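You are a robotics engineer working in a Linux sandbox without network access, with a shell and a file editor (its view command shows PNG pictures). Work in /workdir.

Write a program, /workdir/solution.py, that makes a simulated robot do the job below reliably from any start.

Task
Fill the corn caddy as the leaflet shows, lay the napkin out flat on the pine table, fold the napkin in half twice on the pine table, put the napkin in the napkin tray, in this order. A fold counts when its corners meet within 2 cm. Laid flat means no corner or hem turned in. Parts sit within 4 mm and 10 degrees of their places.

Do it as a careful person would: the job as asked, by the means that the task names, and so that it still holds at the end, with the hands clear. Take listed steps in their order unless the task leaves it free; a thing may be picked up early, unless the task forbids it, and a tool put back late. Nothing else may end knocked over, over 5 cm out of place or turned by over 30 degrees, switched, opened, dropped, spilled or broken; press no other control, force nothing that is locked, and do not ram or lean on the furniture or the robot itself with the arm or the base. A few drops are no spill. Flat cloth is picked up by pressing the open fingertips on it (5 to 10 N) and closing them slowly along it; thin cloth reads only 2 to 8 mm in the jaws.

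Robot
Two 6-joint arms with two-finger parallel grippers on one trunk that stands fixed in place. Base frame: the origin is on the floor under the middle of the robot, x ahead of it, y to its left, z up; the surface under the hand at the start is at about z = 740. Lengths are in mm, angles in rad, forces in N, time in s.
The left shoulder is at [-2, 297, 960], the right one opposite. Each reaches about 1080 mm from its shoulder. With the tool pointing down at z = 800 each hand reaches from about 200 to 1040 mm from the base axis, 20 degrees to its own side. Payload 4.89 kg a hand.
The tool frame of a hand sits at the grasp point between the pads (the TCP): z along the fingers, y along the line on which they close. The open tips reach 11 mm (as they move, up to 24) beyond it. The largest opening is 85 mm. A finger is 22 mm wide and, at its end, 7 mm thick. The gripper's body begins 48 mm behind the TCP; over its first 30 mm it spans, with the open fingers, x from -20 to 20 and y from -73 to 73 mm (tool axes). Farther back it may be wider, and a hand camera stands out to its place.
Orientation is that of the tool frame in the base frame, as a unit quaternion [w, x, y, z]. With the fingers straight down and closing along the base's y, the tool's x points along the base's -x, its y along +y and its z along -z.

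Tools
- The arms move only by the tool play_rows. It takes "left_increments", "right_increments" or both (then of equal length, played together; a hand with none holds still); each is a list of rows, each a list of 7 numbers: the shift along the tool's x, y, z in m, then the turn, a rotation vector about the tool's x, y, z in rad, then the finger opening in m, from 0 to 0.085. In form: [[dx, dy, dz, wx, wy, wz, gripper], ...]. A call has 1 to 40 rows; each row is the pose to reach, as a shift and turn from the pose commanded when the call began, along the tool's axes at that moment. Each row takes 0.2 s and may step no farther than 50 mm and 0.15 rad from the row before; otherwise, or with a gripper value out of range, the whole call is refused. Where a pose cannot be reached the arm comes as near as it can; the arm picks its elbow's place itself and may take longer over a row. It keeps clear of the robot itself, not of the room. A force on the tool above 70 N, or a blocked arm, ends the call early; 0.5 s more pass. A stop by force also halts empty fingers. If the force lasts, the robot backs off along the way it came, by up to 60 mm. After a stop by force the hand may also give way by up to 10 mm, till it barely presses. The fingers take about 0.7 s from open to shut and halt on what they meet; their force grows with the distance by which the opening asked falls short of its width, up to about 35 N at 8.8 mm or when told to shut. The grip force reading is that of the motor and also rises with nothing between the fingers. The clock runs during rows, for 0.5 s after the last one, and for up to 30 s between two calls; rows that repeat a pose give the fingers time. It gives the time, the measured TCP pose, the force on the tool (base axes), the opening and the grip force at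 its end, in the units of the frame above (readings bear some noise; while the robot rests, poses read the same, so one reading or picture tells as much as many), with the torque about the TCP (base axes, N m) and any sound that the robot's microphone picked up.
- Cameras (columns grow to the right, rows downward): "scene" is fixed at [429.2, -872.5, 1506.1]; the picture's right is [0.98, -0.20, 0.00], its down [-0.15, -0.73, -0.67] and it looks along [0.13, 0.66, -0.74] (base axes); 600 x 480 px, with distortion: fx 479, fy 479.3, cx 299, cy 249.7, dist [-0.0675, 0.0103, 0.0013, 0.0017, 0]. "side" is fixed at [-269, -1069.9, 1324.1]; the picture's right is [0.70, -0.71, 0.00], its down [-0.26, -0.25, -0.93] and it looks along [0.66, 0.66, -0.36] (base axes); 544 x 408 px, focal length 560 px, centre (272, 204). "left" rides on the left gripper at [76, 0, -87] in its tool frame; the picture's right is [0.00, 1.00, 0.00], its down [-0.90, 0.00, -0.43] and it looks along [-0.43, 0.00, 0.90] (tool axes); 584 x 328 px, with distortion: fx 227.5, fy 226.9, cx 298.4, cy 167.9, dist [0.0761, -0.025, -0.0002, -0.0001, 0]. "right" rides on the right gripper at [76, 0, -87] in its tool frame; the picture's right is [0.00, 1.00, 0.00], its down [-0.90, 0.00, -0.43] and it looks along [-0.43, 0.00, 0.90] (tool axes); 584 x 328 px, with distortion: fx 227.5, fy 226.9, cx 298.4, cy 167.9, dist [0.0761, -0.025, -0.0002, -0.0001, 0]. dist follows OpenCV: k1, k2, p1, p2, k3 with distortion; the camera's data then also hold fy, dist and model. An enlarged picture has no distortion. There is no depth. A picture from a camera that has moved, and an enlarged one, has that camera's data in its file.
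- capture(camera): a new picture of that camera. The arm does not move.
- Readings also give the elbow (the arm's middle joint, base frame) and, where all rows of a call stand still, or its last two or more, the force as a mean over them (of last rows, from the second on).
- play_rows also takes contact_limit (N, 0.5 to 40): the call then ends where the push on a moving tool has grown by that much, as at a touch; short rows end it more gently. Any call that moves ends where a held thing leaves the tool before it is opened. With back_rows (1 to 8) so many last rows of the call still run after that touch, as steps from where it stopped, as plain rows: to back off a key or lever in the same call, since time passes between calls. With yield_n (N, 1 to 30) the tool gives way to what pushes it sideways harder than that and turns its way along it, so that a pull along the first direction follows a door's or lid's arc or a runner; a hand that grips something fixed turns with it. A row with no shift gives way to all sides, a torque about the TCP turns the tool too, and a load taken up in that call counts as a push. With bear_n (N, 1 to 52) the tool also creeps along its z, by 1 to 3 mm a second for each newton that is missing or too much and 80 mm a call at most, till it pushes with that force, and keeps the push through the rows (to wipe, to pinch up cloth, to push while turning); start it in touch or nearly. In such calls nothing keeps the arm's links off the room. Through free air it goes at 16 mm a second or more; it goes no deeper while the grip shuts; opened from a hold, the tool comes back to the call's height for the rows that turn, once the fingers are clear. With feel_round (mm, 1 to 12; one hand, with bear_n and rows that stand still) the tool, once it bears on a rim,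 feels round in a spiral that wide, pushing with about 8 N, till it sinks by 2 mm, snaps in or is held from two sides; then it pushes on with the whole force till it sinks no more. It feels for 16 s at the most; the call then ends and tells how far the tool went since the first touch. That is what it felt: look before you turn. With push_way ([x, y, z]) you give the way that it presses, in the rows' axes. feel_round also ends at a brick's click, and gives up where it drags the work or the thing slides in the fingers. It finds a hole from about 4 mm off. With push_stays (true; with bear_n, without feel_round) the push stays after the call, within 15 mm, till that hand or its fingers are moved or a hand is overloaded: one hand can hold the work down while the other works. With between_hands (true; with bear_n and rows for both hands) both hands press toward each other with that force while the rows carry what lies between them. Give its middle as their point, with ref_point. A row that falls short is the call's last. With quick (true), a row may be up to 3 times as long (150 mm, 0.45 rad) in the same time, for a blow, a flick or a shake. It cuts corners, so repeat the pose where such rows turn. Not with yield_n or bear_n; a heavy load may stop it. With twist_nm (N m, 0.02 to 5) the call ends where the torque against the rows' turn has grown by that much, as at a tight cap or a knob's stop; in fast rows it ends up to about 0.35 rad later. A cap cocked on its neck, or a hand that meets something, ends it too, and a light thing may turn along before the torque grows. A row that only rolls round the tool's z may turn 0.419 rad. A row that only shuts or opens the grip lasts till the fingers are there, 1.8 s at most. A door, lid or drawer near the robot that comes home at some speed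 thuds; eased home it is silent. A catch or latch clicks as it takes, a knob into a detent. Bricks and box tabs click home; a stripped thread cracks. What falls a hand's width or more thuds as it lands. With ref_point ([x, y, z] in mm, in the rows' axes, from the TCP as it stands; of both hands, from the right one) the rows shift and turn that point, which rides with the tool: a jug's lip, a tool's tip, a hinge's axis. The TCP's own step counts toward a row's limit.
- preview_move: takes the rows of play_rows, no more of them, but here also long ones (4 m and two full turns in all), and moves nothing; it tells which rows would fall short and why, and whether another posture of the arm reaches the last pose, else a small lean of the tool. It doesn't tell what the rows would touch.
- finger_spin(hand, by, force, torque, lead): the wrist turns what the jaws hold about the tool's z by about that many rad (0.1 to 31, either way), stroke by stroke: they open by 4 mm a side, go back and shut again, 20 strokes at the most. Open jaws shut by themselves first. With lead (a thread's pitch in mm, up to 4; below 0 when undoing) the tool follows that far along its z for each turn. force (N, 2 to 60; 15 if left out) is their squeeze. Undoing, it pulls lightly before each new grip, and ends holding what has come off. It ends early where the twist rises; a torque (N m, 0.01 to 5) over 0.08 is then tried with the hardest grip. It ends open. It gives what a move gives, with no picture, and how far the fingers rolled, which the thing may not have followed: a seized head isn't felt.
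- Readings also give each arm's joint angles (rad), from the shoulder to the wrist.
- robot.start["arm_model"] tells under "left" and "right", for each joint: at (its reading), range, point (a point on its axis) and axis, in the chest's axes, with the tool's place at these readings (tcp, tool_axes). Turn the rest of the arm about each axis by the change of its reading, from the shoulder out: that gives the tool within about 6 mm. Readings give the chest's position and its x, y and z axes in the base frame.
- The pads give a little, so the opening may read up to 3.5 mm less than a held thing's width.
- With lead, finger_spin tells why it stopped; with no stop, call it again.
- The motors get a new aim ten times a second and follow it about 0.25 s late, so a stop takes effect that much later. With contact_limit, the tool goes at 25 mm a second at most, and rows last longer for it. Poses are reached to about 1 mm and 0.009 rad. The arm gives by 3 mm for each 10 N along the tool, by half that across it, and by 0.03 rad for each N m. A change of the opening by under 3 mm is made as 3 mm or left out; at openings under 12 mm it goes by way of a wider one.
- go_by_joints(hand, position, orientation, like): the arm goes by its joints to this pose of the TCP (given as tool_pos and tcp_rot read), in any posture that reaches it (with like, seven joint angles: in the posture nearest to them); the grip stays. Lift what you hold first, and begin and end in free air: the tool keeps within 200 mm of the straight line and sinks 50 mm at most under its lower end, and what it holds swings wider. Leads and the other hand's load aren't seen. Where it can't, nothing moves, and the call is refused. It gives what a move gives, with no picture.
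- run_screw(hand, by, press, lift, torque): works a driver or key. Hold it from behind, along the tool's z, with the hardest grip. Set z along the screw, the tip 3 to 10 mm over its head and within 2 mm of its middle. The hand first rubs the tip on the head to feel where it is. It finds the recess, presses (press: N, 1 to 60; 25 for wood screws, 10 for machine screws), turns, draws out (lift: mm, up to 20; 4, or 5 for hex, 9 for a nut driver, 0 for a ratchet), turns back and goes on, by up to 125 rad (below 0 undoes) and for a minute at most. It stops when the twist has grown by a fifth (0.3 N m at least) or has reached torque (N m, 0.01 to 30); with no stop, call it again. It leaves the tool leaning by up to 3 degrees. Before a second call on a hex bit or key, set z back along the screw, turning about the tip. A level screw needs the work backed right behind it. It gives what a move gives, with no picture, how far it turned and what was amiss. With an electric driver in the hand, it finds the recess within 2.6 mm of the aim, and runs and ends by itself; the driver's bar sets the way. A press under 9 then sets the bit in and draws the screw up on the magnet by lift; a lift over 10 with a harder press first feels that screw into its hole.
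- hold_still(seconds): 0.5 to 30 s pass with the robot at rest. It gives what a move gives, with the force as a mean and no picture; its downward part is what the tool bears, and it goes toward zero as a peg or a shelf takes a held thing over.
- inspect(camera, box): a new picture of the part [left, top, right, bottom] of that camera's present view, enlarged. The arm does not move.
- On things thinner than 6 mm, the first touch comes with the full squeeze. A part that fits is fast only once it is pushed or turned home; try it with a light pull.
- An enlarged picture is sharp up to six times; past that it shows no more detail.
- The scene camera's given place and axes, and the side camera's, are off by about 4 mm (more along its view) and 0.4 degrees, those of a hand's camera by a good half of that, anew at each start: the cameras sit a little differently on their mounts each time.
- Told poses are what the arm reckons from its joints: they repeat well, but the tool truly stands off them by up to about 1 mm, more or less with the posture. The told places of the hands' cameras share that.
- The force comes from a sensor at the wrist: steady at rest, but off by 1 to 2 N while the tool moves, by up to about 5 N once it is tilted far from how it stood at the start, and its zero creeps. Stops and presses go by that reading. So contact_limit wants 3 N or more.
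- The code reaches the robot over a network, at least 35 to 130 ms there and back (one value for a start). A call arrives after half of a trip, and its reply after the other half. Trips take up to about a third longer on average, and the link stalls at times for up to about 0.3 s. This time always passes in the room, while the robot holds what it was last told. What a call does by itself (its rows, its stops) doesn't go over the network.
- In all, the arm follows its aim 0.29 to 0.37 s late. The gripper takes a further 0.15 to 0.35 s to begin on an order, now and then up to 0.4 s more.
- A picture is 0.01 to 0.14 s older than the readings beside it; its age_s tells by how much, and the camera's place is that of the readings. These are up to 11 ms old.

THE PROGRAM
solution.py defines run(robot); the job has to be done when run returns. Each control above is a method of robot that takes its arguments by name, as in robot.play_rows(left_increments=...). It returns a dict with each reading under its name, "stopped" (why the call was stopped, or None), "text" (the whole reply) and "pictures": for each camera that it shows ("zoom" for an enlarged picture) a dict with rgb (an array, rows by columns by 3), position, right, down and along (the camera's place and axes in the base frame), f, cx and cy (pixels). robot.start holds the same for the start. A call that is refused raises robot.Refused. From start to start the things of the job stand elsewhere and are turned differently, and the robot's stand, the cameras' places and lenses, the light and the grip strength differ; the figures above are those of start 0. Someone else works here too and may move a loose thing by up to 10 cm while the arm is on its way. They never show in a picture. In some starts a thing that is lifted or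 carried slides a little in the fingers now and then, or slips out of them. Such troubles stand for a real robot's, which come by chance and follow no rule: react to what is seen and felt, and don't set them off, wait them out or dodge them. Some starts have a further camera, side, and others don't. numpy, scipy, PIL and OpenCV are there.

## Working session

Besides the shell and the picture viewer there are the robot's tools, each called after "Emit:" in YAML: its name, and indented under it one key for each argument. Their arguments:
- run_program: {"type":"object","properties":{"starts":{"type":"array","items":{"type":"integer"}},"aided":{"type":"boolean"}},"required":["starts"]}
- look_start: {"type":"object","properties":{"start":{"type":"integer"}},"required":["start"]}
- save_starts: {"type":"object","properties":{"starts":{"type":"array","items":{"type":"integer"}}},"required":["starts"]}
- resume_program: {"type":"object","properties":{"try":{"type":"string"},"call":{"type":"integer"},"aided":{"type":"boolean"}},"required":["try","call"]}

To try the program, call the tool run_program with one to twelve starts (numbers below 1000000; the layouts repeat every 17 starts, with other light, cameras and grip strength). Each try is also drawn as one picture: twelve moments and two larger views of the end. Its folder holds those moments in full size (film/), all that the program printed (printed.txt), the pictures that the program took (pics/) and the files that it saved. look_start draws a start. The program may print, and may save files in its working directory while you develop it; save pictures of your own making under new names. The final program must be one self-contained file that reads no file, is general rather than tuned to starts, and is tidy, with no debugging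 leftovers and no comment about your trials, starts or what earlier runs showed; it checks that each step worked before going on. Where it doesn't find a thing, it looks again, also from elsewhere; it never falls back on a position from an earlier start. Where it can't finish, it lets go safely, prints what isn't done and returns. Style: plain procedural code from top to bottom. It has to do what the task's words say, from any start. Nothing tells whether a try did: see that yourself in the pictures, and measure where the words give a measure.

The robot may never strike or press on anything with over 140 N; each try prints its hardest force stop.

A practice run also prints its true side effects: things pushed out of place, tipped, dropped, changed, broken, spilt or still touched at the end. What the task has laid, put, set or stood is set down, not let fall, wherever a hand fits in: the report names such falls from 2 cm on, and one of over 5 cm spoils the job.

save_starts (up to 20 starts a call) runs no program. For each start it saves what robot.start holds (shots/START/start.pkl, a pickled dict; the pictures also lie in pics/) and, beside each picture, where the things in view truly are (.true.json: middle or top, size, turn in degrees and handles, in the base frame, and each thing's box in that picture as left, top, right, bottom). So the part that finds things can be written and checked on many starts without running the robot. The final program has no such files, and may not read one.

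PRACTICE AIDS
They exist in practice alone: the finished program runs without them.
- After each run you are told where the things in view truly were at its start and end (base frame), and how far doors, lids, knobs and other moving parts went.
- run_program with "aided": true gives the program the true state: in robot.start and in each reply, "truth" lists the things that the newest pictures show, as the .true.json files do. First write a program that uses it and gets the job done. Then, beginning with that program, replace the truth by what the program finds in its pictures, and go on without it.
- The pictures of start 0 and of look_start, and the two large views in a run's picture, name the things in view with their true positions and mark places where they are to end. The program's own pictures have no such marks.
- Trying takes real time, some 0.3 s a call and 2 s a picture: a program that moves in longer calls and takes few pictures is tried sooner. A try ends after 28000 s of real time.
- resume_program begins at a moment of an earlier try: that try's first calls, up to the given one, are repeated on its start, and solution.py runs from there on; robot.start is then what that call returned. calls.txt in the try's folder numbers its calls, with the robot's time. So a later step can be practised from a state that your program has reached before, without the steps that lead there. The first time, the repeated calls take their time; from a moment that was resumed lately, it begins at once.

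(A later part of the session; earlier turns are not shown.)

```bash
cd /workdir && cat src/30_finding.py | head -150 && cat dev/kv.py
```

```text
# ---------------------------------------------------------------- finding things

CORNER = np.array([0.0, -1050.0])   # where the maps of the table begin
CELL = 5                            # their cells' size


def cell_at(cells, places):
    return sample(cells, (places - CORNER) / CELL - 0.5)


def ramp(value, low, high):
    return np.clip((value - low) / (high - low), 0, 1)


def develop(pic):
    """Adds the picture's tones, and for each of SHADES how much each pixel looks like it, judged against the pine."""
    L = np.log(smooth(pic['rgb'], 0.6) + 6)
    tint = np.dstack([L[..., 0] - L[..., 1], L[..., 2] - L[..., 1], L[..., 1]])
    pine = (np.abs(tint[..., :2] - (0.21, -0.4)) < (0.09, 0.13)).all(2) & (tint[..., 2] > np.percentile(tint[..., 2], 80) - 0.5)
    tint -= np.median(tint[pine], 0) if pine.mean() > 0.05 else (0.21, -0.4, 5)
    r, b, light = np.moveaxis(tint, 2, 0)
    neutral = ramp(np.abs(r + 0.55 * b), 0.14, 0.07) * ramp(b, 0.6, 0.45)
    pine = (neutral > 0.9) & (np.abs(b - 0.3 * light) < 0.14) & (light > -0.8)
    sheen, shadow = (local_mean(v, pine, min(0.06 * pic['f'], 25)) for v in (b, light))
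    white = neutral * ramp(b - sheen, 0.05, 0.15)
    pic['shades'] = np.float32(np.dstack([
        ramp(b, -0.15, -0.45) * ramp(r, 0.45, 0.3), ramp(r, 0.15, 0.4) * ramp(b, 0.55, 0.4) * ramp(b + r, -0.3, 0),
        ramp(b, 0.35, 0.6) * ramp(r, -0.25, -0.1), white, np.maximum(white, neutral * ramp(light - shadow, -0.15, -0.35)),
        ramp(-r - 0.6 * b, 0.08, 0.22) * ramp(b, -0.3, -0.15),
        ramp(light, -0.3, -0.55) * ramp(r + 0.55 * b, 0.03, 0.09) * ramp(r + b, 0.55, 0.4),
        neutral * ramp(np.abs(b - sheen), 0.2, 0.12) * ramp(light, -1.1, -0.8),
        ramp(r + 0.55 * b, 0.03, 0.07) * ramp(b, 0.06, 0) * ramp(r + b, 0.3, 0.2) * ramp(light, -1.3, -1.0)]))
    pic['unexplained'] = pic['shades'].copy()
    L = np.log(smooth(pic['rgb'], 0.6) + 14)
    pic['tones'] = 0.6 * L.mean(2, keepdims=True) + 1.6 * (L - L.mean(2, keepdims=True))
    return pic


def mount(pic, error):
    """Sets a hand camera's place and axes right by the error of its mount (shift and turn, in the tool frame)."""
    R = pic['tool'][1]
    pic['position'] = pic['told'][0] + R @ error[:3]
    pic['right'], pic['down'], pic['along'] = Rotation.from_rotvec(R @ error[3:]).apply(pic['told'][1:])
    return pic


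def photo(points=None, hand='right'):
    """A picture of a hand's camera: all of it, or enlarged so that it just holds the points."""
    p, R = pose(hand)
    if points is None:
        pic = capture(hand)
    else:
        first, (p0, R0) = state['lenses'][hand]
        px = project(first, (points - p) @ R @ R0.T + p0)
        size = np.array(first['rgb'].shape[1::-1], float)
        half = size * np.clip((np.ptp(px, axis=0) / size).max(), 1 / 6, 1) / 2
        centre = np.clip((px.min(0) + px.max(0)) / 2, half, size - half)
        pic = enlarge(hand, [*(centre - half), *(centre + half)])
    told = np.array([pic[k] for k in ('position', 'right', 'down', 'along')], float)
    pic = {**pic, 'tool': (p, R), 'opening': width(hand), 'told': told}
    dev_keep(pic)  #dev
    return develop(mount(pic, state['mount'][hand]))


def surround(items, margin):
    points = np.vstack([placed(item, SHAPES[item['kind']]['spots'][:, :3]) for item in items])
    return np.vstack([points + margin * step for step in np.vstack([np.eye(3), -np.eye(3)])])


def visible_spots(item, pic, others=()):
    """The spots on the thing that the picture shows: their places, how squarely each is seen, and the shade it should have."""
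    spots = SHAPES[item['kind']]['spots']
    points = placed(item, spots[:, :3])
    facing = ((spots[:, 3:6] @ item['R'].T) * unit(pic['position'] - points)).sum(1)
    use = (facing > 0.2) & in_view(pic, points) & ~hidden(points, pic['position'], [item, *others])
    return points[use], facing[use], spots[use, 7].astype(int)


def likeness(item, shifts, pics):
    """How well what is still unexplained in the pictures agrees with the thing after each of the shifts."""
    total, count = np.zeros(len(shifts)), 1e-6
    for pic in pics:
        points, facing, shade = visible_spots(item, pic)
        px = np.clip(np.round(project(pic, shifts[:, None] + points)).astype(int), 0, np.array(pic['rgb'].shape[1::-1]) - 1)
        total, count = total + pic['unexplained'][px[..., 1], px[..., 0], shade] @ facing, count + facing.sum()
    return total / count


def silhouette(pic, item, shade=None):
    skin = SHAPES[item['kind']]['skin']
    px = np.round(project(pic, placed(item, skin[:, :3] if shade is None else skin[skin[:, 7] == shade, :3]))).astype(int)
    mask = np.zeros(pic['rgb'].shape[:2], np.uint8)
    px = px[((px >= 0) & (px < mask.shape[::-1])).all(1)]
    mask[px[:, 1], px[:, 0]] = 1
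    return grow(mask, 1 + 3.5 * pic['f'] / dist(item['p'], pic['position']))


def account_for(item, pics):
    """Marks a thing that has been found as explained, so that it is not found again."""
    for pic in pics:
        for shade in set(SHAPES[item['kind']]['skin'][:, 7].astype(int)):
            pic['unexplained'][silhouette(pic, item, shade), shade] = 0


def patches(shade, pics, centre, half, heights, size, most):
    """The places where all pictures show the shade over about `size`, clearest first."""
    g = np.arange(-half, half, 3.0)
    cells = centre[:2] + np.dstack(np.meshgrid(g, g)).reshape(-1, 2)
    votes = []
    for z in heights:
        points = np.c_[cells, np.full(len(cells), z)]
        maps, views = [], []
        for pic in pics:
            px = project(pic, points)
            views.append(((px >= 0) & (px < pic['rgb'].shape[1::-1])).all(1).reshape(len(g), -1))
            like = sample(pic['unexplained'][..., SHADES.index(shade)], px).reshape(len(g), -1)
            maps.append(smooth(like * views[-1], size / 12))
        count = np.sum(views, 0)
        votes.append((np.sum(np.sqrt(maps) * views, 0) / np.maximum(count, min(len(pics), 2))) ** 2)
    vote = np.max(votes, 0) * (1 if size > 100 else ~cell_at(state['barred'], cells).reshape(len(g), -1))
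    peaks = np.flatnonzero((vote == cv2.dilate(vote, disc(int(size / 4) + 1))) & (vote > 0.12))
    chosen = []
    for k in peaks[np.argsort(-vote.flat[peaks])]:
        if len(chosen) < most and all(dist(cells[k], other) > size * 0.7 for other in chosen):
            chosen.append(cells[k])
    return chosen


def resting(kind, axes, spot):
    """The thing turned by `axes`, with its middle over the spot and its lowest point level with it."""
    lowest = (SHAPES[kind]['edges'][:, :3] @ axes[2]).min()
    return thing(kind, spot - at_height(axes @ SHAPES[kind]['middle'], lowest), axes)


def search(kind, near, z, postures, span, pics):
    """The thing in each posture at its likeliest place with its middle about `near`, likeliest first."""
    g = np.linspace(-span, span, 9)
    shifts = np.dstack([*np.meshgrid(g, g), np.zeros((9, 9))]).reshape(-1, 3)
    found = []
    for axes in postures:
        item = resting(kind, axes, at_height(near, z))
        like = likeness(item, shifts, pics)
        found.append({**item, 'p': item['p'] + shifts[like.argmax()], 'like': like.max()})
    return sorted(found, key=lambda item: -item['like'])


def rated(item, pics, others=()):
    """Adds how well the thing's colours agree with the pictures: all of them, and the one that marks it out."""
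import sys,time; sys.path.insert(0,'/workdir/dev')
from dv import *
g=use('10_base.py','20_shapes.py','30_finding.py','35_survey.py','40_caddy.py'); exec(open('/workdir/dev/caddytools.py').read(),g)
g['dev_found']=lambda k,f:g.__setitem__('LAST',f); globals().update(g)
def kept(run,n):
    K=pickle.load(open(f'/workdir/runs/{run}_start{n}/kept.pkl','rb'))
    for p in K: p['rgb']=cv2.imdecode(p['rgb'],1)
    return K
def ready(p,m=None):
    return develop(mount(p,p['mount']['right'] if m is None else m))
def at(K,t): return [p for p in K if abs(p['clock']-t)<.25]
def draw(pic,items,s=1.5):
    im=cv2.resize(pic['rgb'],None,fx=s,fy=s,interpolation=cv2.INTER_CUBIC)
    for it in items:
        f=edges_near(it,pic,1,[o for o in items if o is not it])
        if f:
            for q in (project(pic,f['X'])+.5)*s-.5: cv2.circle(im,(int(q[0]*16),int(q[1]*16)),10,(0,255,255),-1,cv2.LINE_AA,4)
    return im
```

```bash
cd /workdir && wc -l src/*.py && grep -n "develop(" src/*.py dev/*.py | head -30 && cat final.sh build.sh
```

```text
   207 src/10_base.py
   226 src/20_shapes.py
   233 src/30_finding.py
   175 src/35_survey.py
   340 src/40_caddy.py
   182 src/50_cloth.py
   798 src/60_napkin.py
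    51 src/70_run.py
  2212 total
src/30_finding.py:17:def develop(pic):
src/30_finding.py:64:    return develop(mount(pic, state['mount'][hand]))
dev/fitdev.py:21:        pic.update(tool=(p,R),opening=85,told=np.array([pic[k] for k in ('position','right','down','along')],float)); develop(mount(pic,np.zeros(6)))
dev/kv.py:10:    return develop(mount(p,p['mount']['right'] if m is None else m))
dev/t11.py:7:    p['tool']=(p['position']-R@(76,0,-87),R); return develop(p)
dev/t5.py:13:    t0=time.time(); pic=develop(j); b=find_base('tray',[pic],np.r_[t['top'][:2],740]+(40,-60,0),300)
dev/t6.py:7:    pic=develop(j); out.append(np.vstack([pic['rgb'],np.uint8(255*np.dstack([pic['shades'][...,6],pic['shades'][...,7],pic['shades'][...,1]]))]))
#!/bin/bash
# final.sh [out] -> stripped build
cd /workdir; out=${1:-solution.py}; cat src/*.py | grep -v '#dev$' > $out; python3 -c "import ast;ast.parse(open('$out').read())" && wc $out
#!/bin/bash
# build.sh files... -> solution.py (dev build)
cd /workdir; cat "$@" | grep -v '^ *#real ' > solution.py; python3 -c "import ast;ast.parse(open('solution.py').read())" && date
```

```bash
cd /workdir && cat src/70_run.py src/35_survey.py && sed -n 150,233p src/30_finding.py
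```

```text
# ---------------------------------------------------------------- the job

def park_left():
    hurry([{'left': (at_height(pose('left')[0], 1080),)}, {'left': ((420, 430, 1080), down(-20), 85)}])


def empty_seats():
    return 'the caddy lacks: ' + ', '.join(SEATS[k][0] for k in range(len(SEATS)) if k not in state['seated'])


def do_job():
    """Takes the steps in their order, and gives what is not done."""
    park_left()
    if not any(find_caddy() and calibrate() for attempt in range(4)):
        return 'the caddy was not found, so nothing was begun'
    if not fill_caddy():
        return empty_seats() + '; the napkin was left alone'
    log('CADDY', round(time.time() - state['t0'])); state['caddy_done'] = state['now']['clock']  #dev
    undone = [put_napkin_away()]
    log('RESULT', undone[0])  #dev
    park_left()
    if not (check_seats() or fill_caddy()):
        undone.append(empty_seats())
    return '; '.join(filter(None, undone))


def set_down_and_clear():
    """Lowers each hand that grips something till it touches, opens it, and raises both."""
    for hand in HANDS:
        if 0.6 < width(hand) and state['opening'][hand] < width(hand) - 0.5:
            glide([{hand: (at_height(pose(hand)[0], ON_TABLE),)}], contact_limit=5)
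            glide([{hand: (None, None, min(width(hand) + 25, 85)), 'rows': 4}])
    rise(950)


def run(robot):
    state.clear()
    state.update(robot=robot, now=robot.start, seated=[], loose=[], board=[], failed=[], bearing={})
    state['opening'] = {hand: min(width(hand), 85) for hand in HANDS}
    state['lenses'] = {hand: (robot.start['pictures'][hand], pose(hand)) for hand in HANDS}
    state['mount'] = {hand: np.zeros(6) for hand in HANDS}
    state.update(truth=robot.start.get('truth'), t0=time.time())  #dev
    try:
        undone = do_job()
    except (robot.Refused, ValueError, IndexError, cv2.error) as error:
        import traceback; log('CRASH', traceback.format_exc())  #dev
        undone = f'the job was broken off ({error})'
    set_down_and_clear()
    print('Not done: ' + undone if undone else 'Done: the caddy is filled and the napkin lies folded in its tray.')


# ---------------------------------------------------------------- surveying the table

CRUISE = 892.0                      # TCP height at which the hand and its load clear everything on the table
MOST_YAW = 135                      # the right wrist's safe range either way


def yaw_of(R):
    return wrap(heading(R[:, 1]) - 90)


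def route(p, R, opening=None):
    """The right hand's way to above `p` at cruising height, with the wrist turning through the middle of its range."""
    p0, R0 = pose('right')
    legs = [{'right': (at_height(p0, CRUISE),)}] if p0[2] < CRUISE - 8 else []
    if abs(yaw_of(R) - yaw_of(R0)) > 60 or dist(p, p0) > 250:
        between = (p0 + p) / 2
        out = between[:2] - ARM_AXIS['right']
        legs.append({'right': (at_height(ARM_AXIS['right'] + unit(out) * max(dist(out, 0), 310), max(between[2], CRUISE)),
                               down((yaw_of(R) + yaw_of(R0)) / 2))})
    return legs + [{'right': (at_height(p, max(p[2], CRUISE - 8)), R, opening)}, {'right': ()}]


def reachable(p, R):
    out = dist((p - 242 * R[:, 2])[:2], ARM_AXIS['right'])
    return abs(yaw_of(R)) <= MOST_YAW and 215 < out < 860 and (out > 370 or playable(route(p, R) + [{'right': (p,)}]))


def aim_at(target, yaw, back, height, tilt=0):
    """Holds the right hand's camera `height` above the table and `back` from the target, looking along `yaw`."""
    R = down(yaw, tilt)
    hurry(route(at_height(target[:2] - back * towards(yaw), TABLE + height) - R @ (76, 0, -87), R, 85))


def find_caddy():
    """Looks for the caddy from above, first where it was last seen, and never as far off as the leaflet with its drawings."""
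    last = [state['caddy']['p'][:2]] if 'caddy' in state else []
    for spot in last + [(410, -380), (500, -380), (450, -120), (450, -640)]:
        aim_at(np.maximum(spot, (400, -700)), 0, 70, 400)
        pic = photo()
        caddy = find_base('caddy', [pic], np.add(pic['position'], (50, 0, 0)), 230)
        if caddy:
            state['caddy'] = caddy
            return True
    return False


def calibrate():
    """Finds the error of the right camera's mount from four views of the caddy."""
    caddy, pics = state['caddy'], []
    for yaw, back, height, tilt in ((100, 260, 330, 20), (100, 70, 270, 0), (0, 60, 270, 0), (-100, 70, 270, 0)):
        aim_at(caddy['p'], yaw, back, height, tilt)
        pics.append(photo(surround([caddy], 22)))
    caddy, error = find_base('caddy', pics, caddy['p'], 150) or caddy, state['mount']['right']
    stiffness = 1 / np.array([20, 20, 0.1, 0.001, 0.001, 0.1, 3, 3, 4, 0.008, 0.008, 0.008]) ** 2
    for reach in (10, 6, 3, 2, 1.5):
        found = [edges_near(caddy, mount(pic, error), reach, []) for pic in pics]
        if not all(found):
            return False
        slopes = [np.c_[lever(f, middle(caddy), np.eye(3)), -lever(f, pic['position'], pic['tool'][1])]
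                  for f, pic in zip(found, pics)]
        x = match_edges(found, slopes, stiffness, np.r_[0, 0, TABLE - caddy['p'][2], 0, 0, 0, -error], reach)[0]
        caddy, error = nudged(caddy, x, middle(caddy), np.eye(3)), error + x[6:]
    views = [fit(caddy, [mount(pic, error)], FLAT, (2,)) for pic in pics]
    log('calib', error[:3].round(1), np.degrees(error[3:]).round(2), np.round([(v['met'], dist(v['p'], caddy['p'])) for v in views], 2).ravel())  #dev
    if any(view['met'] < 0.45 or dist(view['p'], caddy['p']) > 1 for view in views):
        return False
    state['mount']['right'] = error
    state['caddy'] = thing('caddy', at_height(caddy['p'], TABLE), turned(UP, heading(caddy['R'][:, 0])))
    return True


def seat_of(k):
    return thing(SEATS[k][0], placed(state['caddy'], SEATS[k][1]), np.eye(3))


def known_things(but=None):
    loose = [item for item in state['loose'] if item is not but]
    return [state['caddy'], *state['board'], *[seat_of(k) for k in state['seated']], *loose]


def table_edge(pics):
    """The x of the table's edge next to the robot: the first long step to darker on the way from the caddy."""
    steps = []
    for pic in pics:
        rgb, seen, origin = top_map(pic, state['caddy']['p'], 300, TABLE - 1)
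        light = smooth(np.log(rgb.mean(2) + 6), 2)
        usable = ~grow(~seen | (light < np.percentile(light[seen], 80) - 1.3), 8)
        steps.append(np.where(usable, np.gradient(light, axis=1), 0)[np.r_[:170, 430:600], :290])
    step = np.percentile(np.vstack(steps), 85, axis=0)
    peaks = np.flatnonzero((step == ndimage.maximum_filter1d(step, 15)) & (step >= min(0.022, step.max())))
    return origin[0] + peaks[-1] + 4


def covered_cells(pics, known):
    """The cells of the table where no picture shows bare pine or a known thing."""
    X, Y = np.meshgrid(np.arange(240), np.arange(350))
    cells = np.dstack([CORNER + (np.dstack([X, Y]) + 0.5) * CELL, np.full(X.shape, TABLE + 2)])
    covered = cells[..., 0] > state['edge'] + 11
    for pic in pics:
        other = pic['shades'][..., SHADES.index('wood')] < 0.4
        for item in known:
            other &= ~silhouette(pic, item)
        seen = (unit(cells - pic['position']) @ pic['along'] > 0.58) & in_view(pic, cells.reshape(-1, 3)).reshape(X.shape)
        covered &= cv2.morphologyEx(np.uint8(sample(other, project(pic, cells)) | ~seen), cv2.MORPH_CLOSE, disc(2)) > 0
    return cv2.morphologyEx(np.uint8(covered), cv2.MORPH_OPEN, disc(2))


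def survey(shift=(0, 0)):
    """Looks the caddy and the table behind it over from three sides and notes what is where."""
    centre = state['caddy']['p'] + (165 + shift[0], shift[1] - 10, 0)
    field = centre + np.array([(x, y, 20) for x in (-195, 195) for y in (-200, 200)])
    wide, close = [], []
    for yaw, back, tilt in ((-90, 300, 18), (0, 170, 6), (90, 300, 18)):
        aim_at(centre, yaw, back, 470, tilt)
        wide.append(photo())
        close.append(photo(field))
    read_survey(wide, close, centre)


def read_survey(wide, close, centre):
    caddy = find_base('caddy', wide + close, state['caddy']['p'], 200) or state['caddy']
    board = find_base('board', wide + close, centre, 250)
    state.update(caddy=caddy, board=[board] if board else [], loose=[])
    state['edge'] = state.get('edge') or table_edge(wide)
    state['barred'] = cv2.morphologyEx(covered_cells(wide, known_things()), cv2.MORPH_OPEN, disc(9)) > 0
    state['barred'][:, int((state['edge'] + DEPTH) / CELL):] = True
    for item in known_things():
        account_for(item, close)
    open_seats = [k for k in range(len(SEATS)) if k not in state['seated']]
    for k in sorted(open_seats, key=lambda k: ['cup', 'lid', 'lavender', 'chili', 'holder', 'salt'].index(SEATS[k][0])):
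        in_seats = [seat_of(j) for j in open_seats if SEATS[j][0] == SEATS[k][0]]
        item = find_part(SEATS[k][0], close, centre, 340, known_things(), in_seats)
        item = dev_check(SEATS[k][0], item)  #dev
        if item:
            state['loose'].append(item)
            account_for(item, close)
    state['covered'] = covered_cells(wide, known_things())


def relief(centre, but=None, half=330):
    """The heights of everything round `centre` at 1 mm a pixel, as they are and widened by 2, 4 and 7 mm, and their origin."""
    origin = np.round(centre[:2]) - half
    places = origin + np.dstack(np.meshgrid(np.arange(2 * half), np.arange(2 * half)))
    top = np.float32(TABLE + np.maximum(8 * cell_at(state['covered'], places),
                                        np.minimum(2 * (places[..., 0] - state['edge'] - DEPTH), 280)))
    for item in known_things(but):
        points = placed(item, SHAPES[item['kind']]['skin'][:, :3])
        px = np.round(points[:, :2] - origin).astype(int)
        there = ((px >= 0) & (px < 2 * half)).all(1)
        np.maximum.at(top, (px[there, 1], px[there, 0]), points[there, 2] + 0.5)
    top = cv2.morphologyEx(top, cv2.MORPH_CLOSE, disc(5))
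    return [top, *[cv2.dilate(top, disc(r)) for r in (2, 4, 7)]], origin


def hand_points(opening):
    """Points on the hand's surface, dense on its fingertips."""
    points = []
    for k, (low, high) in enumerate(hand_boxes(opening)):
        counts = ((high - low) / (4 if k in (0, 1, 4, 5) else 12)).astype(int) + 2
        grid = np.stack(np.meshgrid(*[np.linspace(a, b, n) for a, b, n in zip(low, high, counts)]), -1).reshape(-1, 3)
        points.append(grid[(grid[:, 2] == high[2]) | (grid[:, 0] == low[0]) | (grid[:, 0] == high[0])])
    return np.vstack(points)


def crowding(ground, p, R, opening):
    """How badly the hand at this pose is hemmed in: 0 with room to spare, over 10 where it would touch."""
    maps, origin = ground
    key = ('hand', round(opening))
    if key not in state:
        state[key] = hand_points(opening)
    points = state[key] @ R.T + p
    depths = [(sample(heights, points[:, :2] - origin) + 0.7 - points[:, 2]).max() for heights in maps]
    return sum(weight * (np.clip(depth, 0, 2) / 2 + np.clip(depth, 0, 40) / 80) for weight, depth in zip((20, 6, 2, 0.7), depths))
    """Adds how well the thing's colours agree with the pictures: all of them, and the one that marks it out."""
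    _, facing, shade = map(np.concatenate, zip(*[visible_spots(item, pic, others) for pic in pics]))
    seen = np.vstack([sample(pic['shades'], project(pic, visible_spots(item, pic, others)[0])) for pic in pics])
    agree, vivid = seen[np.arange(len(shade)), shade], shade <= SHADES.index('purple')
    if item['kind'] == 'salt':
        mark = 1 - seen[:, :3].max(1) @ facing / (facing.sum() + 1e-6)
    else:
        mark = agree[vivid] @ facing[vivid] / (facing[vivid].sum() + 1e-6)
    like = agree @ facing / (facing.sum() + 1e-6)
    return {**item, 'like': like, 'mark': mark, 'merit': item['met'] + 0.5 * like}


LEAST_MARK = {'salt': 0.9, 'chili': 0.35, 'lavender': 0.12, 'cup': 0.5, 'lid': 0.4, 'holder': 0.72}


def believable(item, others):
    """Whether a fitted part shows its lines and its colour, and is neither sunk into something else nor out of bounds."""
    spots = SHAPES[item['kind']]['spots']
    core = placed(item, spots[:, :3] - 3 * spots[:, 3:6])
    sunk = np.any([core[:, 2] < TABLE - 2] + [inside(other, core) for other in others], 0).mean()
    item['sunk'] = sunk  #dev
    return (item['met'] > 0.36 and item['mark'] > LEAST_MARK[item['kind']] and sunk < 0.12
            and state['edge'] - 14 < middle(item)[0] < state['edge'] + DEPTH + 5)


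DEPTH = 491                         # the back of the table, from this far behind its edge, belongs to the standing leaflet
FLAT = (8, 8, 0.2, 0.05, 0.05, 6)   # the play of a thing that stands flat on the table
LOOSE = (8, 8, 4, 12, 12, 12)       # and of one that may lean


def find_base(kind, pics, centre, half):
    """Finds the caddy, the seasoning board or the tray."""
    found = []
    for near in patches({'caddy': 'green', 'board': 'brown', 'tray': 'tan'}[kind], pics, centre, half, [TABLE + 8], 170, 3):
        rough = search(kind, near, TABLE, [turned(UP, a) for a in range(0, 360, 12)], 32, pics)[0]
        for flip in (0, 180):
            close = search(kind, rough['p'][:2], TABLE, [turned(UP, flip + a) @ rough['R'] for a in range(-6, 7, 3)], 8, pics)[0]
            found.append(rated(fit(close, pics, FLAT, (9, 4, 2)), pics))
    best = max(found, key=lambda item: item['merit'], default=None)
    return best if best and best['met'] > 0.3 and best['like'] > 0.35 else None


def support(point, bases):
    """The height of what a thing at this point rests on."""
    for base in bases:
        half = SHAPES[base['kind']]['pieces'][0]['half']
        if (np.abs((at_height(point, TABLE) - base['p']) @ base['R']) < half + 1).all():
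            return TABLE + half[2] + 0.5
    return TABLE


def postures_of(tilts, step):
    return [turned(UP, a) @ turned([0, 1, 0], tilt) for tilt in tilts for a in range(0, 360, step if tilt % 180 else 360)]


def best_of(rough, pics, known):
    found = [rated(fit(item, pics, LOOSE, (7, 4, 2), known), pics, known) for item in rough]
    dev_found(rough and rough[0]['kind'], found)  #dev
    return max((item for item in found if believable(item, known)), key=lambda item: item['merit'], default=None)


def find_part(kind, pics, centre, half, known, guesses=()):
    """Finds a loose part among what is not yet accounted for: standing or lying, and failing that askew on something."""
    shade = {'salt': 'white', 'chili': 'red', 'lavender': 'purple', 'lid': 'white'}.get(kind, 'yellow')
    bases = [item for item in known if item['kind'] in ('caddy', 'board')]
    places = patches(shade, pics, centre, half, TABLE + np.array([9, 19, 30, 42, 54]), 18 if kind == 'holder' else 30, 6)
    if kind in ('salt', 'lid'):
        places += patches({'salt': 'steel', 'lid': 'yellow'}[kind], pics, centre, half, TABLE + np.array([25, 60, 72]), 20, 4)
    rough, postures = [], postures_of({'holder': [90], 'lid': [0]}.get(kind, [0, 90]), 20)
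    for near in places:
        found = search(kind, near, support(near, bases), postures, 16, pics)
        upright = [item for item in found[2:] if item['R'][2, 2] > 0.9]
        turned_round = [item for item in found if item['R'][:, 2] @ found[0]['R'][:, 2] < -0.9][:1]
        rough += found[:2] + upright + turned_round
    enough = max([item['like'] for item in rough], default=0) * (0.3 if kind in ('salt', 'lid') else 0.6)
    best = best_of([*guesses, *[item for item in rough if item['like'] >= enough]], pics, known)
    if best and best['met'] > 0.48:
        return best
    rough = [best] if best else []
    for near in places[:2] + places[6:7]:
        found = [item for rise in (0, 12, 24, 38) for item in
                 search(kind, near, TABLE + rise, postures_of([0, 25, 50, 75, 100, 150, 180], 40), 20, pics)]
        rough += sorted(found, key=lambda item: -item['like'])[:6]
    return best_of(rough, pics, known)
```

```bash
cd /workdir && cat src/10_base.py && cat src/40_caddy.py
```

```text
"""Fills the corn caddy, then spreads the napkin, folds it twice and lays it in its tray.

Lengths are in mm and angles in degrees, in the base frame.
"""
import re
import time  #dev

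import cv2
import numpy as np
from scipy import ndimage
from scipy.spatial.transform import Rotation

TABLE = 740.0                       # height of the table top
TIP = 24.0                          # shut fingertips reach this far beyond the TCP
HANDS = ('left', 'right')
ARM_AXIS = {'left': np.array([60.0, 420.0]), 'right': np.array([60.0, -420.0])}
UP = np.array([0.0, 0.0, 1.0])

state = {}                          # the robot, its newest readings and what has been found


# ---------------------------------------------------------------- geometry

def unit(v):
    return np.asarray(v, float) / (np.linalg.norm(v, axis=-1, keepdims=True) + 1e-12)


def dist(a, b):
    return np.linalg.norm(np.subtract(a, b), axis=-1)


def heading(v):
    return np.degrees(np.arctan2(v[1], v[0]))


def towards(angle):
    return np.array([np.cos(np.radians(angle)), np.sin(np.radians(angle))])


def left_of(u):
    return np.stack([-u[..., 1], u[..., 0]], -1)


def wrap(angle, period=360):
    return (angle + period / 2) % period - period / 2


def at_height(p, z):
    return np.array([p[0], p[1], z], float)


def turned(axis, angle):
    return Rotation.from_rotvec(unit(axis) * np.radians(angle)).as_matrix()


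def down(yaw, tilt=0):
    """The tool pointing down with its camera on the side opposite `yaw`; `tilt` swings the fingers towards `yaw`."""
    return turned(UP, yaw) @ np.diag([-1.0, 1.0, -1.0]) @ turned([0, 1, 0], -tilt)


# ---------------------------------------------------------------- moving

def act(name, **args):
    reply = getattr(state['robot'], name)(**args)
    if 'left_tool_pos' in reply:
        state['now'] = reply
    if 'truth' in reply: state['truth'] = reply['truth']  #dev
    if reply.get('stopped'): log('stopped', name, reply['stopped'][:230])  #dev
    return reply


def pose(hand):
    w, x, y, z = state['now'][hand + '_tcp_rot']
    return np.array(state['now'][hand + '_tool_pos'], float), Rotation.from_quat([x, y, z, w]).as_matrix()


def width(hand):
    return state['now'][hand + '_width']


def track_of(legs, step, turn):
    """Cuts legs into rows. A leg maps a hand to (place, axes, opening), None for unchanged; 'rows' is its least length."""
    hands = [h for h in HANDS if any(h in leg for leg in legs)]
    last = {h: (*pose(h), state['opening'][h]) for h in hands}
    track = []
    for leg in legs:
        goal, spin, rows = {}, {}, leg.get('rows', 1)
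        for h in hands:
            asked = (*leg.get(h, ()), None, None, None)
            goal[h] = [old if new is None else np.array(new, float) for old, new in zip(last[h], asked)]
            spin[h] = Rotation.from_matrix(last[h][1].T @ goal[h][1]).as_rotvec()
            rows = max(rows, int(np.ceil(max(dist(goal[h][0], last[h][0]) / step, np.linalg.norm(spin[h]) / turn))))
        for f in np.arange(1, rows + 1) / rows:
            track.append({h: (last[h][0] + (goal[h][0] - last[h][0]) * f,
                              last[h][1] @ Rotation.from_rotvec(spin[h] * f).as_matrix(),
                              last[h][2] + (goal[h][2] - last[h][2]) * f) for h in hands})
        last = goal
    return track


def increments(track):
    rows = {}
    for h in track[0]:
        p, R = pose(h)
        rows[h + '_increments'] = [[*(R.T @ (row[h][0] - p) / 1000).tolist(),
                                    *Rotation.from_matrix(R.T @ row[h][1]).as_rotvec().tolist(),
                                    float(np.clip(row[h][2], 0, 85)) / 1000] for row in track]
    return rows


def glide(legs, step=45, turn=0.135, carrying=False, **options):
    """Plays the legs and tells whether they ran to their end, passing over a few rows that are out of reach.

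    Only a hand that is carrying stops for a lost hold.
    """
    track, missed = track_of(legs, step, turn), 0
    while track:
        far = any(dist(track[0][h][0], pose(h)[0]) > 1.08 * step or
                  Rotation.from_matrix(pose(h)[1].T @ track[0][h][1]).magnitude() > 1.08 * turn for h in track[0])
        if far:
            track = track_of([track[0]], step, turn) + track[1:]
        part = track[:40]
        reply = act('play_rows', **increments(part), **options)
        stopped, short = reply['stopped'], re.search(r'out of reach.*', reply['text'])
        if short: log('FELL', info(), short.group()[42:190])  #dev
        row = re.search(r'row (\d+)', stopped or (short.group() if short else ''))
        done = min(int(row.group(1)), len(part)) if row else len(part)
        for h, (_, _, opening) in part[done - 1].items():
            state['opening'][h] = float(opening)
        missed += bool(short)
        if missed > 4 or stopped and (carrying or 'left the tool' not in stopped):
            return False
        track = track[done - bool(stopped and done > 1):]
    return True


def falling_short(legs):
    reply = act('preview_move', **increments(track_of(legs, 4000, 7)))
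    return [hand for hand in HANDS if reply.get(hand + ' hand would fall short')]


def playable(legs):
    return not falling_short(legs)


def hurry(legs, **options):
    return glide(legs, step=100, turn=0.3, quick=True, **options)


# ---------------------------------------------------------------- pictures

def capture(camera):
    return act('capture', camera=camera)['pictures'][camera]


def enlarge(camera, box):
    return act('inspect', camera=camera, box=[int(round(b)) for b in box])['pictures']['zoom']


def lens(pic):
    K = np.array([[pic['f'], 0, pic['cx']], [0, pic.get('fy', pic['f']), pic['cy']], [0, 0, 1.0]])
    return K, np.array(pic.get('dist', [0.0] * 5), float), np.array([pic['right'], pic['down'], pic['along']], float)


def project(pic, points):
    K, d, axes = lens(pic)
    c = (np.asarray(points, float) - pic['position']) @ axes.T
    z = np.maximum(c[..., 2], 1e-3)
    x, y = c[..., 0] / z, c[..., 1] / z
    r2 = np.minimum(x * x + y * y, 3.0)
    k = 1 + d[0] * r2 + d[1] * r2 * r2
    u = x * k + 2 * d[2] * x * y + d[3] * (r2 + 2 * x * x)
    v = y * k + d[2] * (r2 + 2 * y * y) + 2 * d[3] * x * y
    return np.stack([K[0, 0] * u + K[0, 2], K[1, 1] * v + K[1, 2]], -1)


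def top_map(pic, centre, half=300, z=TABLE + 2):
    """The picture redrawn from straight above at 1 mm a pixel, where it has data, and the place of its first pixel."""
    g = np.arange(-half, half, dtype=float)
    X, Y = np.meshgrid(centre[0] + g, centre[1] + g)
    px = project(pic, np.dstack([X, Y, np.full_like(X, z)])).astype(np.float32)
    h, w = pic['rgb'].shape[:2]
    seen = (px[..., 0] > 0) & (px[..., 0] < w - 1) & (px[..., 1] > 0) & (px[..., 1] < h - 1)
    return cv2.remap(pic['rgb'], px[..., 0], px[..., 1], cv2.INTER_LINEAR), seen, np.array(centre[:2], float) - half


def disc(r):
    return cv2.getStructuringElement(cv2.MORPH_ELLIPSE, (2 * r + 1, 2 * r + 1))


def smooth(img, sigma):
    return cv2.GaussianBlur(np.float32(img), (0, 0), sigma)


def grow(mask, r):
    return cv2.distanceTransform(np.uint8(~(mask > 0)), cv2.DIST_L2, 5) <= r


def local_mean(img, where, sigma):
    if not where.any():
        return np.zeros_like(img)
    return (smooth(img * where, sigma) + 1e-3 * img[where].mean()) / (smooth(where, sigma) + 1e-3)


def sample(img, points):
    p = np.round(points).astype(int)
    return img[np.clip(p[..., 1], 0, img.shape[0] - 1), np.clip(p[..., 0], 0, img.shape[1] - 1)]


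# ---------------------------------------------------------------- filling the caddy

# For each part: its width, the height on it that the fingertips reach down to when it stands, and where it is held lying.
HOLDS = {'salt': (34, 40, 45), 'chili': (34, 40, 45), 'lavender': (34, 40, 45), 'cup': (50, 19, 30), 'lid': (15, 13.5, 19),
         'holder': (17.7, 34, 42)}


def turn_onto(a, b):
    return Rotation.align_vectors([b], [a])[0].as_matrix()


def grips(item):
    """The ways to take a part, as (drawback, what can be done with it then, TCP, tool axes, its width in the jaws)."""
    across, tips, hold = HOLDS[item['kind']]
    axis, tip = item['R'][:, 2], reach_of_tips(across)
    if axis[2] > 0.75:
        seats = [seat_of(k)['p'] for k in range(len(SEATS)) if SEATS[k][0] == item['kind']]
        lean = 0 if all(reachable(p + (tips + tip - 10) * UP, down(0)) for p in seats) else -20
        for yaw in range(-120, 121, 15):
            R = turn_onto(UP, axis) @ down(yaw, lean)
            for higher in (0, 9) if across > 20 else (0,):
                p = placed(item, (0, 0, tips + higher - lean / 5)) - tip * R[:, 2]
                yield abs(yaw) / 200 + higher / 6, 'seat', p, R, across
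        return
    way, rise = heading(axis), np.degrees(np.arcsin(axis[2]))
    R = down(way, rise - 45)
    if abs(way) <= 110 and rise > -12:
        for depth in (14, 10, 7, 5):
            yield (7 - min(depth, 7), 'erect', placed(item, (0, 0, hold)) - R @ (-11, 0, tip) - depth * UP, R, across)
    length = 2 * SHAPES[item['kind']]['middle'][2]
    for depth in (11, 6.5, 3, -4):
        for turn in (0, 180, 15, -15, 195, 165):
            R = down(wrap(way + turn))
            for along in (-6, 3, -14):
                for aside in (0, 3, -3):
                    yield (4 + max(6.5 - depth, 0) + abs(wrap(turn, 180)) / 10 + abs(along + 6) / 15 + abs(aside) / 3, 'move',
                           placed(item, (0, 0, hold + along)) + (tip - depth) * UP + aside * R[:, 1], R, across)
        for turn in (90, -90):
            R = down(wrap(way + turn))
            for aside in (0, 4, -4, 7, -7):
                yield (7 + 2 * max(6.5 - depth, 0) + abs(aside) / 4, 'move',
                       middle(item) + (reach_of_tips(length) - depth) * UP + aside * R[:, 0], R, length)


def best_grip(item):
    ground = relief(item['p'], item)
    best = None
    for drawback, purpose, p, R, across in sorted(grips(item), key=lambda grip: grip[0]):
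        if best and drawback >= best['cost']:
            break
        for spare in (14, 8):
            failed = sum(dist(p, q) < 5 and abs(R[:, 1] @ Q[:, 1]) > 0.98 for q, Q in state['failed'])
            cost = drawback + (14 - spare) / 6 + crowding(ground, p, R, across + spare) + 3 * failed
            if (best is None or cost < best['cost']) and reachable(p, R):
                best = {'cost': cost, 'purpose': purpose, 'p': p, 'R': R, 'width': across, 'opening': across + spare}
    return best


def note(old, new):
    state['loose'] = [item for item in state['loose'] if item is not old] + ([new] if new else [])
    return new


def examine(item, yaw):
    """Takes two close looks at a part, the last along `yaw`, and gives its exact pose, or None if it is not there."""
    pics, others = [], known_things(item)
    for view in (yaw - 75 * np.sign(yaw + 0.1), yaw):
        aim_at(middle(item), view, 105, 240)
        pics.append(photo(surround([item], 14)))
    found = rated(fit(item, pics, LOOSE, (6, 3, 1.5), others), pics, others)
    if found['met'] < 0.55 or not believable(found, others):
        for other in others:
            account_for(other, pics)
        found = find_part(item['kind'], pics, middle(item), 36, others, [found])
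    met = found and min(fit(found, [pic], FLAT, (1.5,), others)['met'] for pic in pics)
    log('examine', item['kind'], found and 'met %.2f %.2f mark %.2f sunk %.2f moved %.1f ' % (found['met'], met, found['mark'], found['sunk'], dist(middle(found), middle(item))) + dev_error(found))  #dev
    return note(item, found if found and met > 0.33 and dist(middle(found), middle(item)) < 25 else None)


def sits(item, k):
    off = item['p'] - seat_of(k)['p']
    log('sits', k, off.round(1), 'tilt %.1f' % np.degrees(np.arccos(min(item['R'][2, 2], 1))))  #dev
    return dist(off[:2], 0) < 3.2 and abs(off[2]) < 3 and item['R'][2, 2] > np.cos(np.radians(8))


def lower(p, force, step=5):
    """Takes the right hand straight to `p` until it meets something, and tells how far short it stopped."""
    glide([{'right': (p,)}], step=step, contact_limit=force)
    return pose('right')[0][2] - p[2]


def in_world(held):
    p, R = pose('right')
    return thing(held['kind'], p + R @ held['p'], R @ held['R'])


def in_tool(item):
    p, R = pose('right')
    return thing(item['kind'], R.T @ (item['p'] - p), R.T @ item['R'])


def gripping(across):
    return across - 6 < width('right') < across + 5


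def let_go():
    """Opens the right hand a little, draws it back and raises it."""
    p, R = pose('right')
    glide([{'right': (None, None, min(width('right') + 12, 85)), 'rows': 2}, {'right': ()}, {'right': ()},
           {'right': (p - 28 * R[:, 2] + 8 * UP,), 'rows': 2}, {'right': (at_height(p - 28 * R[:, 2], max(CRUISE, p[2] + 36)),)}])


def pick(item, grip):
    """Takes the part and lifts it. Gives its pose in the tool frame, or None."""
    p, R = grip['p'], grip['R']
    hurry(route(p, R, grip['opening']))
    glide([{'right': (at_height(p, min(p[2] + 55, CRUISE)),)}])
    short = lower(p, 5)
    if short > 3.5:
        log('BLOCKED', short)  #dev
        state['failed'].append((p, R))
        glide([{'right': (at_height(p, CRUISE),)}])
        return None
    if short > 0.8:
        glide([{'right': (pose('right')[0] + 0.8 * UP,)}])
    glide([{'right': (None, None, max(grip['width'] - 14, 0)), 'rows': 3}, {'right': ()}])
    held = in_tool(item)
    if grip['width'] == HOLDS[item['kind']][0]:
        held['R'] = turn_onto(held['R'][:, 2], held['R'][:, 2] * (1, 0, 1)) @ held['R']
        held['p'][1] = 0
    log('shut', width('right'), state['now']['right_gripper_force'], 'short %.1f' % short)  #dev
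    lift = [{'right': (pose('right')[0] + 15 * UP,), 'rows': 2}, {'right': (at_height(p, CRUISE),)}]
    if gripping(grip['width']) and glide(lift, carrying=True) and gripping(grip['width']):
        return held
    state['failed'].append((p, R))
    let_go()
    return None


def see_held(held, pic, others=()):
    """Measures where the part sits in the fingers, also after it has slid. Gives None if it cannot be made out."""
    R, play = pic['tool'][1], (3, 0.7, 3, 1, 2.5, 1)
    item = in_world(held)
    found = fit(item, [pic], play, (4, 2, 1.5), others, R)
    if found['met'] < 0.62:
        slid = [nudged(item, np.array([x, 0, z, 0, turn, 0]), pic['tool'][0] + 14 * R[:, 2], R)
                for x in (-8, 0, 8) for z in (-8, 0, 8, 16) for turn in (-0.6, -0.3, 0, 0.3, 0.6)]
        slid = sorted(slid, key=lambda start: -fit(start, [pic], play, (6,), others, R)['met'])[:6]
        slid = [fit(start, [pic], np.multiply(play, 2), (6, 4, 3, 1.5), others, R) for start in slid]
        found = max([found] + slid, key=lambda f: f['met'])
    if dist(found['p'], item['p']) > 3:
        found = fit(found, [pic], np.multiply(play, 3), (4, 3, 2, 1.5), others, R)
    new = in_tool(found)
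    log('held met %.2f' % found['met'], (new['p'] - held['p']).round(1), 'turn %.1f' % np.degrees(np.arcsin(np.cross(held['R'][:, 2], new['R'][:, 2])[1])), dev_error(found))  #dev
    return new if found['met'] > 0.42 else None


def look_at_held(held, others=()):
    return see_held(held, photo(surround([in_world(held)], 14)), others)


def upright_with(held, yaw):
    """The tool's axes that stand the held part upright."""
    return turn_onto(down(yaw) @ held['R'][:, 2], UP) @ down(yaw)


def free_place(held, grip, old):
    """A clear spot on the table near the caddy to stand or lay the held part on: the TCP, the tool's axes and the part."""
    ground = relief(state['caddy']['p'] + (100, 0, 0), old, 520)
    room = cv2.distanceTransform(np.uint8(ground[0][0] < TABLE + 3), cv2.DIST_L2, 5)
    spots = ground[1] + np.dstack(np.meshgrid(np.arange(100, 940, 20), np.arange(100, 940, 20))).reshape(-1, 2)
    spots = spots[(spots[:, 0] > state['edge'] + 91) & (dist(spots, ARM_AXIS['right']) > 310)]
    lack = np.clip(80 - sample(room, spots - ground[1]), 0, None)
    if grip['purpose'] == 'move':
        turn = heading(down(0) @ held['R'][:, 2])
        options = [down(wrap(way - turn)) for way in (0, 40, -40, 75, -75)]
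        options = [turn_onto(R @ held['R'][:, 2], R @ held['R'][:, 2] * (1, 1, 0)) @ R for R in options]
    else:
        options = [upright_with(held, yaw) for yaw in (90, -90, 60, -60, 120, -120)]
    best = None
    for spot in spots[np.argsort(8 * lack + dist(spots, state['caddy']['p'][:2]))[:60]]:
        for R in options:
            item = resting(held['kind'], R @ held['R'], at_height(spot, TABLE))
            p = item['p'] - R @ held['p']
            cost = crowding(ground, p + 12 * UP, R, grip['opening'] + 10)
            if (best is None or cost < best[0]) and reachable(p - 4 * UP, R):
                best = cost, p, R, item
        if best and best[0] == 0:
            break
    return best[1:]


def put_down(held, grip, old):
    """Stands or lays the held part on a clear spot, and gives where it is then."""
    p, R, item = free_place(held, grip, old)
    if not glide(route(p, R), carrying=True):
        let_go()
        return None
    if grip['purpose'] != 'move':
        held = look_at_held(held) or held
        R = upright_with(held, yaw_of(R))
        item = resting(held['kind'], R @ held['R'], at_height(middle(item), TABLE))
        p = item['p'] - R @ held['p']
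    carried = glide([{'right': (p + 24 * UP, R)}], carrying=True)
    if carried:
        lower(p - 4 * UP, 4)
        log('put down short %.1f' % (pose('right')[0][2] - p[2]))  #dev
    let_go()
    return item if carried else None


def seat_pose(held, k, yaw):
    R = upright_with(held, yaw)
    return seat_of(k)['p'] - R @ held['p'], R


def see_caddy(pic, others):
    caddy = fit(state['caddy'], [pic], (3, 3, 0.5, 0.1, 0.1, 1.5), (5, 2, 1.5), others)
    log('caddy met %.2f' % caddy['met'], (caddy['p'] - state['caddy']['p']).round(1))  #dev
    if caddy['met'] < 0.42:
        return False
    state['caddy'] = thing('caddy', caddy['p'], turned(UP, heading(caddy['R'][:, 0])))
    return True


def seat(held, k, grip, old):
    """Sets the held part into its place on the caddy. Gives where it is then, or None if that is not known."""
    depth = SEATS[k][2] - SEATS[k][1][2]
    for aside in (0, 0, 1.5, -1.5, 3, -3):
        ground = relief(state['caddy']['p'], old)
        wished = 0 if held['R'][2, 2] < -0.85 else np.sign(SEATS[k][1][0]) * 90
        poses = {yaw: seat_pose(held, k, yaw) for yaw in range(-130, 131, 10)}
        yaws = sorted(poses, key=lambda yaw: abs(yaw - wished) / 100 + crowding(ground, *poses[yaw], grip['width'] + 12))
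        yaw = next((yaw for yaw in yaws if reachable(poses[yaw][0] - 3 * UP, poses[yaw][1])), yaws[0])
        if not (glide(route(*poses[yaw]), carrying=True) and gripping(grip['width'])):
            break
        others = known_things(old)[1:]
        pic = photo()
        if not see_caddy(pic, [in_world(held)] + others):
            state['caddy'] = find_base('caddy', [pic], state['caddy']['p'], 200) or state['caddy']
            continue
        held = look_at_held(held) or held
        p, R = seat_pose(held, k, yaw)
        if not glide([{'right': (p + (depth + 12) * UP, R)}, {'right': ()}], carrying=True):
            break
        pic = photo(surround([in_world(held), {**in_world(held), 'p': seat_of(k)['p']}], 20))
        again = see_held(held, pic) or held
        held = again if dist(again['p'], held['p']) > 2.5 else held
        if not see_caddy(pic, [in_world(held)] + others):
            continue
        p, R = seat_pose(held, k, yaw)
        p = p + aside * at_height(towards(yaw), 0)
        if not glide([{'right': (p + (depth + 3) * UP, R)}, {'right': ()}], carrying=True):
            break
        short = lower(p + (depth - 5) * UP, 5, 2) + depth - 5
        if short < depth - 3.5:
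            short = lower(p - 1.5 * UP, 7, 4) - 1.5
        log('seat', k, 'yaw', yaw, 'short %.1f' % short, state['now']['right_force'])  #dev
        if not gripping(grip['width']):
            break
        if short < min(depth - 3.5, 9):
            held = look_at_held(held, known_things(old)) or held
            item = in_world(held)
            off = item['p'] - seat_of(k)['p']
            if dist(off[:2], 0) < 6 and off[2] < 3.5 and item['R'][2, 2] > np.cos(np.radians(12)):
                let_go()
                return seat_of(k)
    if not gripping(grip['width']):
        let_go()
        return None
    return put_down(held, grip, old)


def handle(item, k):
    """Moves a part one step on towards its seat: onto a clear spot, upright, or into the seat. Gives where it is then."""
    grip = best_grip(item)
    log('grip', item['kind'], grip and (grip['purpose'], round(grip['cost'], 1), round(yaw_of(grip['R'])), grip['opening']))  #dev
    held = grip and pick(item, grip)
    if not held:
        return item
    if grip['purpose'] == 'seat' or (grip['purpose'] == 'erect' and item['kind'] == 'holder'):
        return note(item, seat(held, k, grip, item))
    return note(item, put_down(held, grip, item))


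def fill_one(seats):
    """Brings the part that is easiest to take into one of these seats, and tells whether it is seen to sit there."""
    item, misses = None, 0
    for attempt in range(14):
        if item is None:
            choices = [(best_grip(part), k, part) for k in seats for part in state['loose'] if part['kind'] == SEATS[k][0]]
            choices = [(grip['cost'], k, part) for grip, k, part in choices if grip]
            if not choices:
                survey([(0, 0), (0, -170), (0, 170), (-110, 0), (90, 0)][misses % 5])
                misses += 1
                continue
            _, k, item = min(choices, key=lambda choice: choice[0])
        grip = best_grip(item)
        at_seat = dist(item['p'], seat_of(k)['p']) < 5
        item = examine(item, 75 * np.sign(SEATS[k][1][0] + 1) if at_seat or not grip else np.clip(yaw_of(grip['R']), -110, 110))
        if item and sits(item, k):
            note(item, None)
            state['seated'].append(k)
            return True
        item = item and handle(item, k)
        if item is None:
            survey()
    return False


def check_seats():
    """Looks at the caddy from two sides and keeps only those parts on the list that are seen in their seats."""
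    pics = []
    for yaw in (90, -90):
        aim_at(state['caddy']['p'], yaw, 150, 300, 5)
        pics.append(photo(surround([state['caddy'], *map(seat_of, state['seated'])], 25)))
    state['caddy'] = find_base('caddy', pics, state['caddy']['p'], 200) or state['caddy']
    things, seen = known_things(), []
    for k in state['seated']:
        others = [other for other in things if other['kind'] == 'caddy' or dist(other['p'], seat_of(k)['p']) > 1]
        item = rated(fit(seat_of(k), pics, (2, 2, 1, 3, 3, 3), (4, 2), others), pics, others)
        log('check', k, 'met %.2f mark %.2f' % (item['met'], item['mark']))  #dev
        if believable(item, others) and sits(item, k):
            seen.append(k)
    state['seated'] = [k for k in state['seated'] if k in seen or (SEATS[k][0] == 'cup' and k + 1 in seen)]
    return len(state['seated']) == len(SEATS)


def fill_caddy():
    """Fills the caddy's empty seats in the leaflet's order, and tells whether every part has been seen in its place."""
    for attempt in range(3):
        survey()
        for step in ((0, 1, 2), (3,), (4,), (5, 6)):
            while any(k not in state['seated'] for k in step):
                if not fill_one([k for k in step if k not in state['seated']]):
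                    return False
        if attempt == 2 or check_seats():
            return True
```

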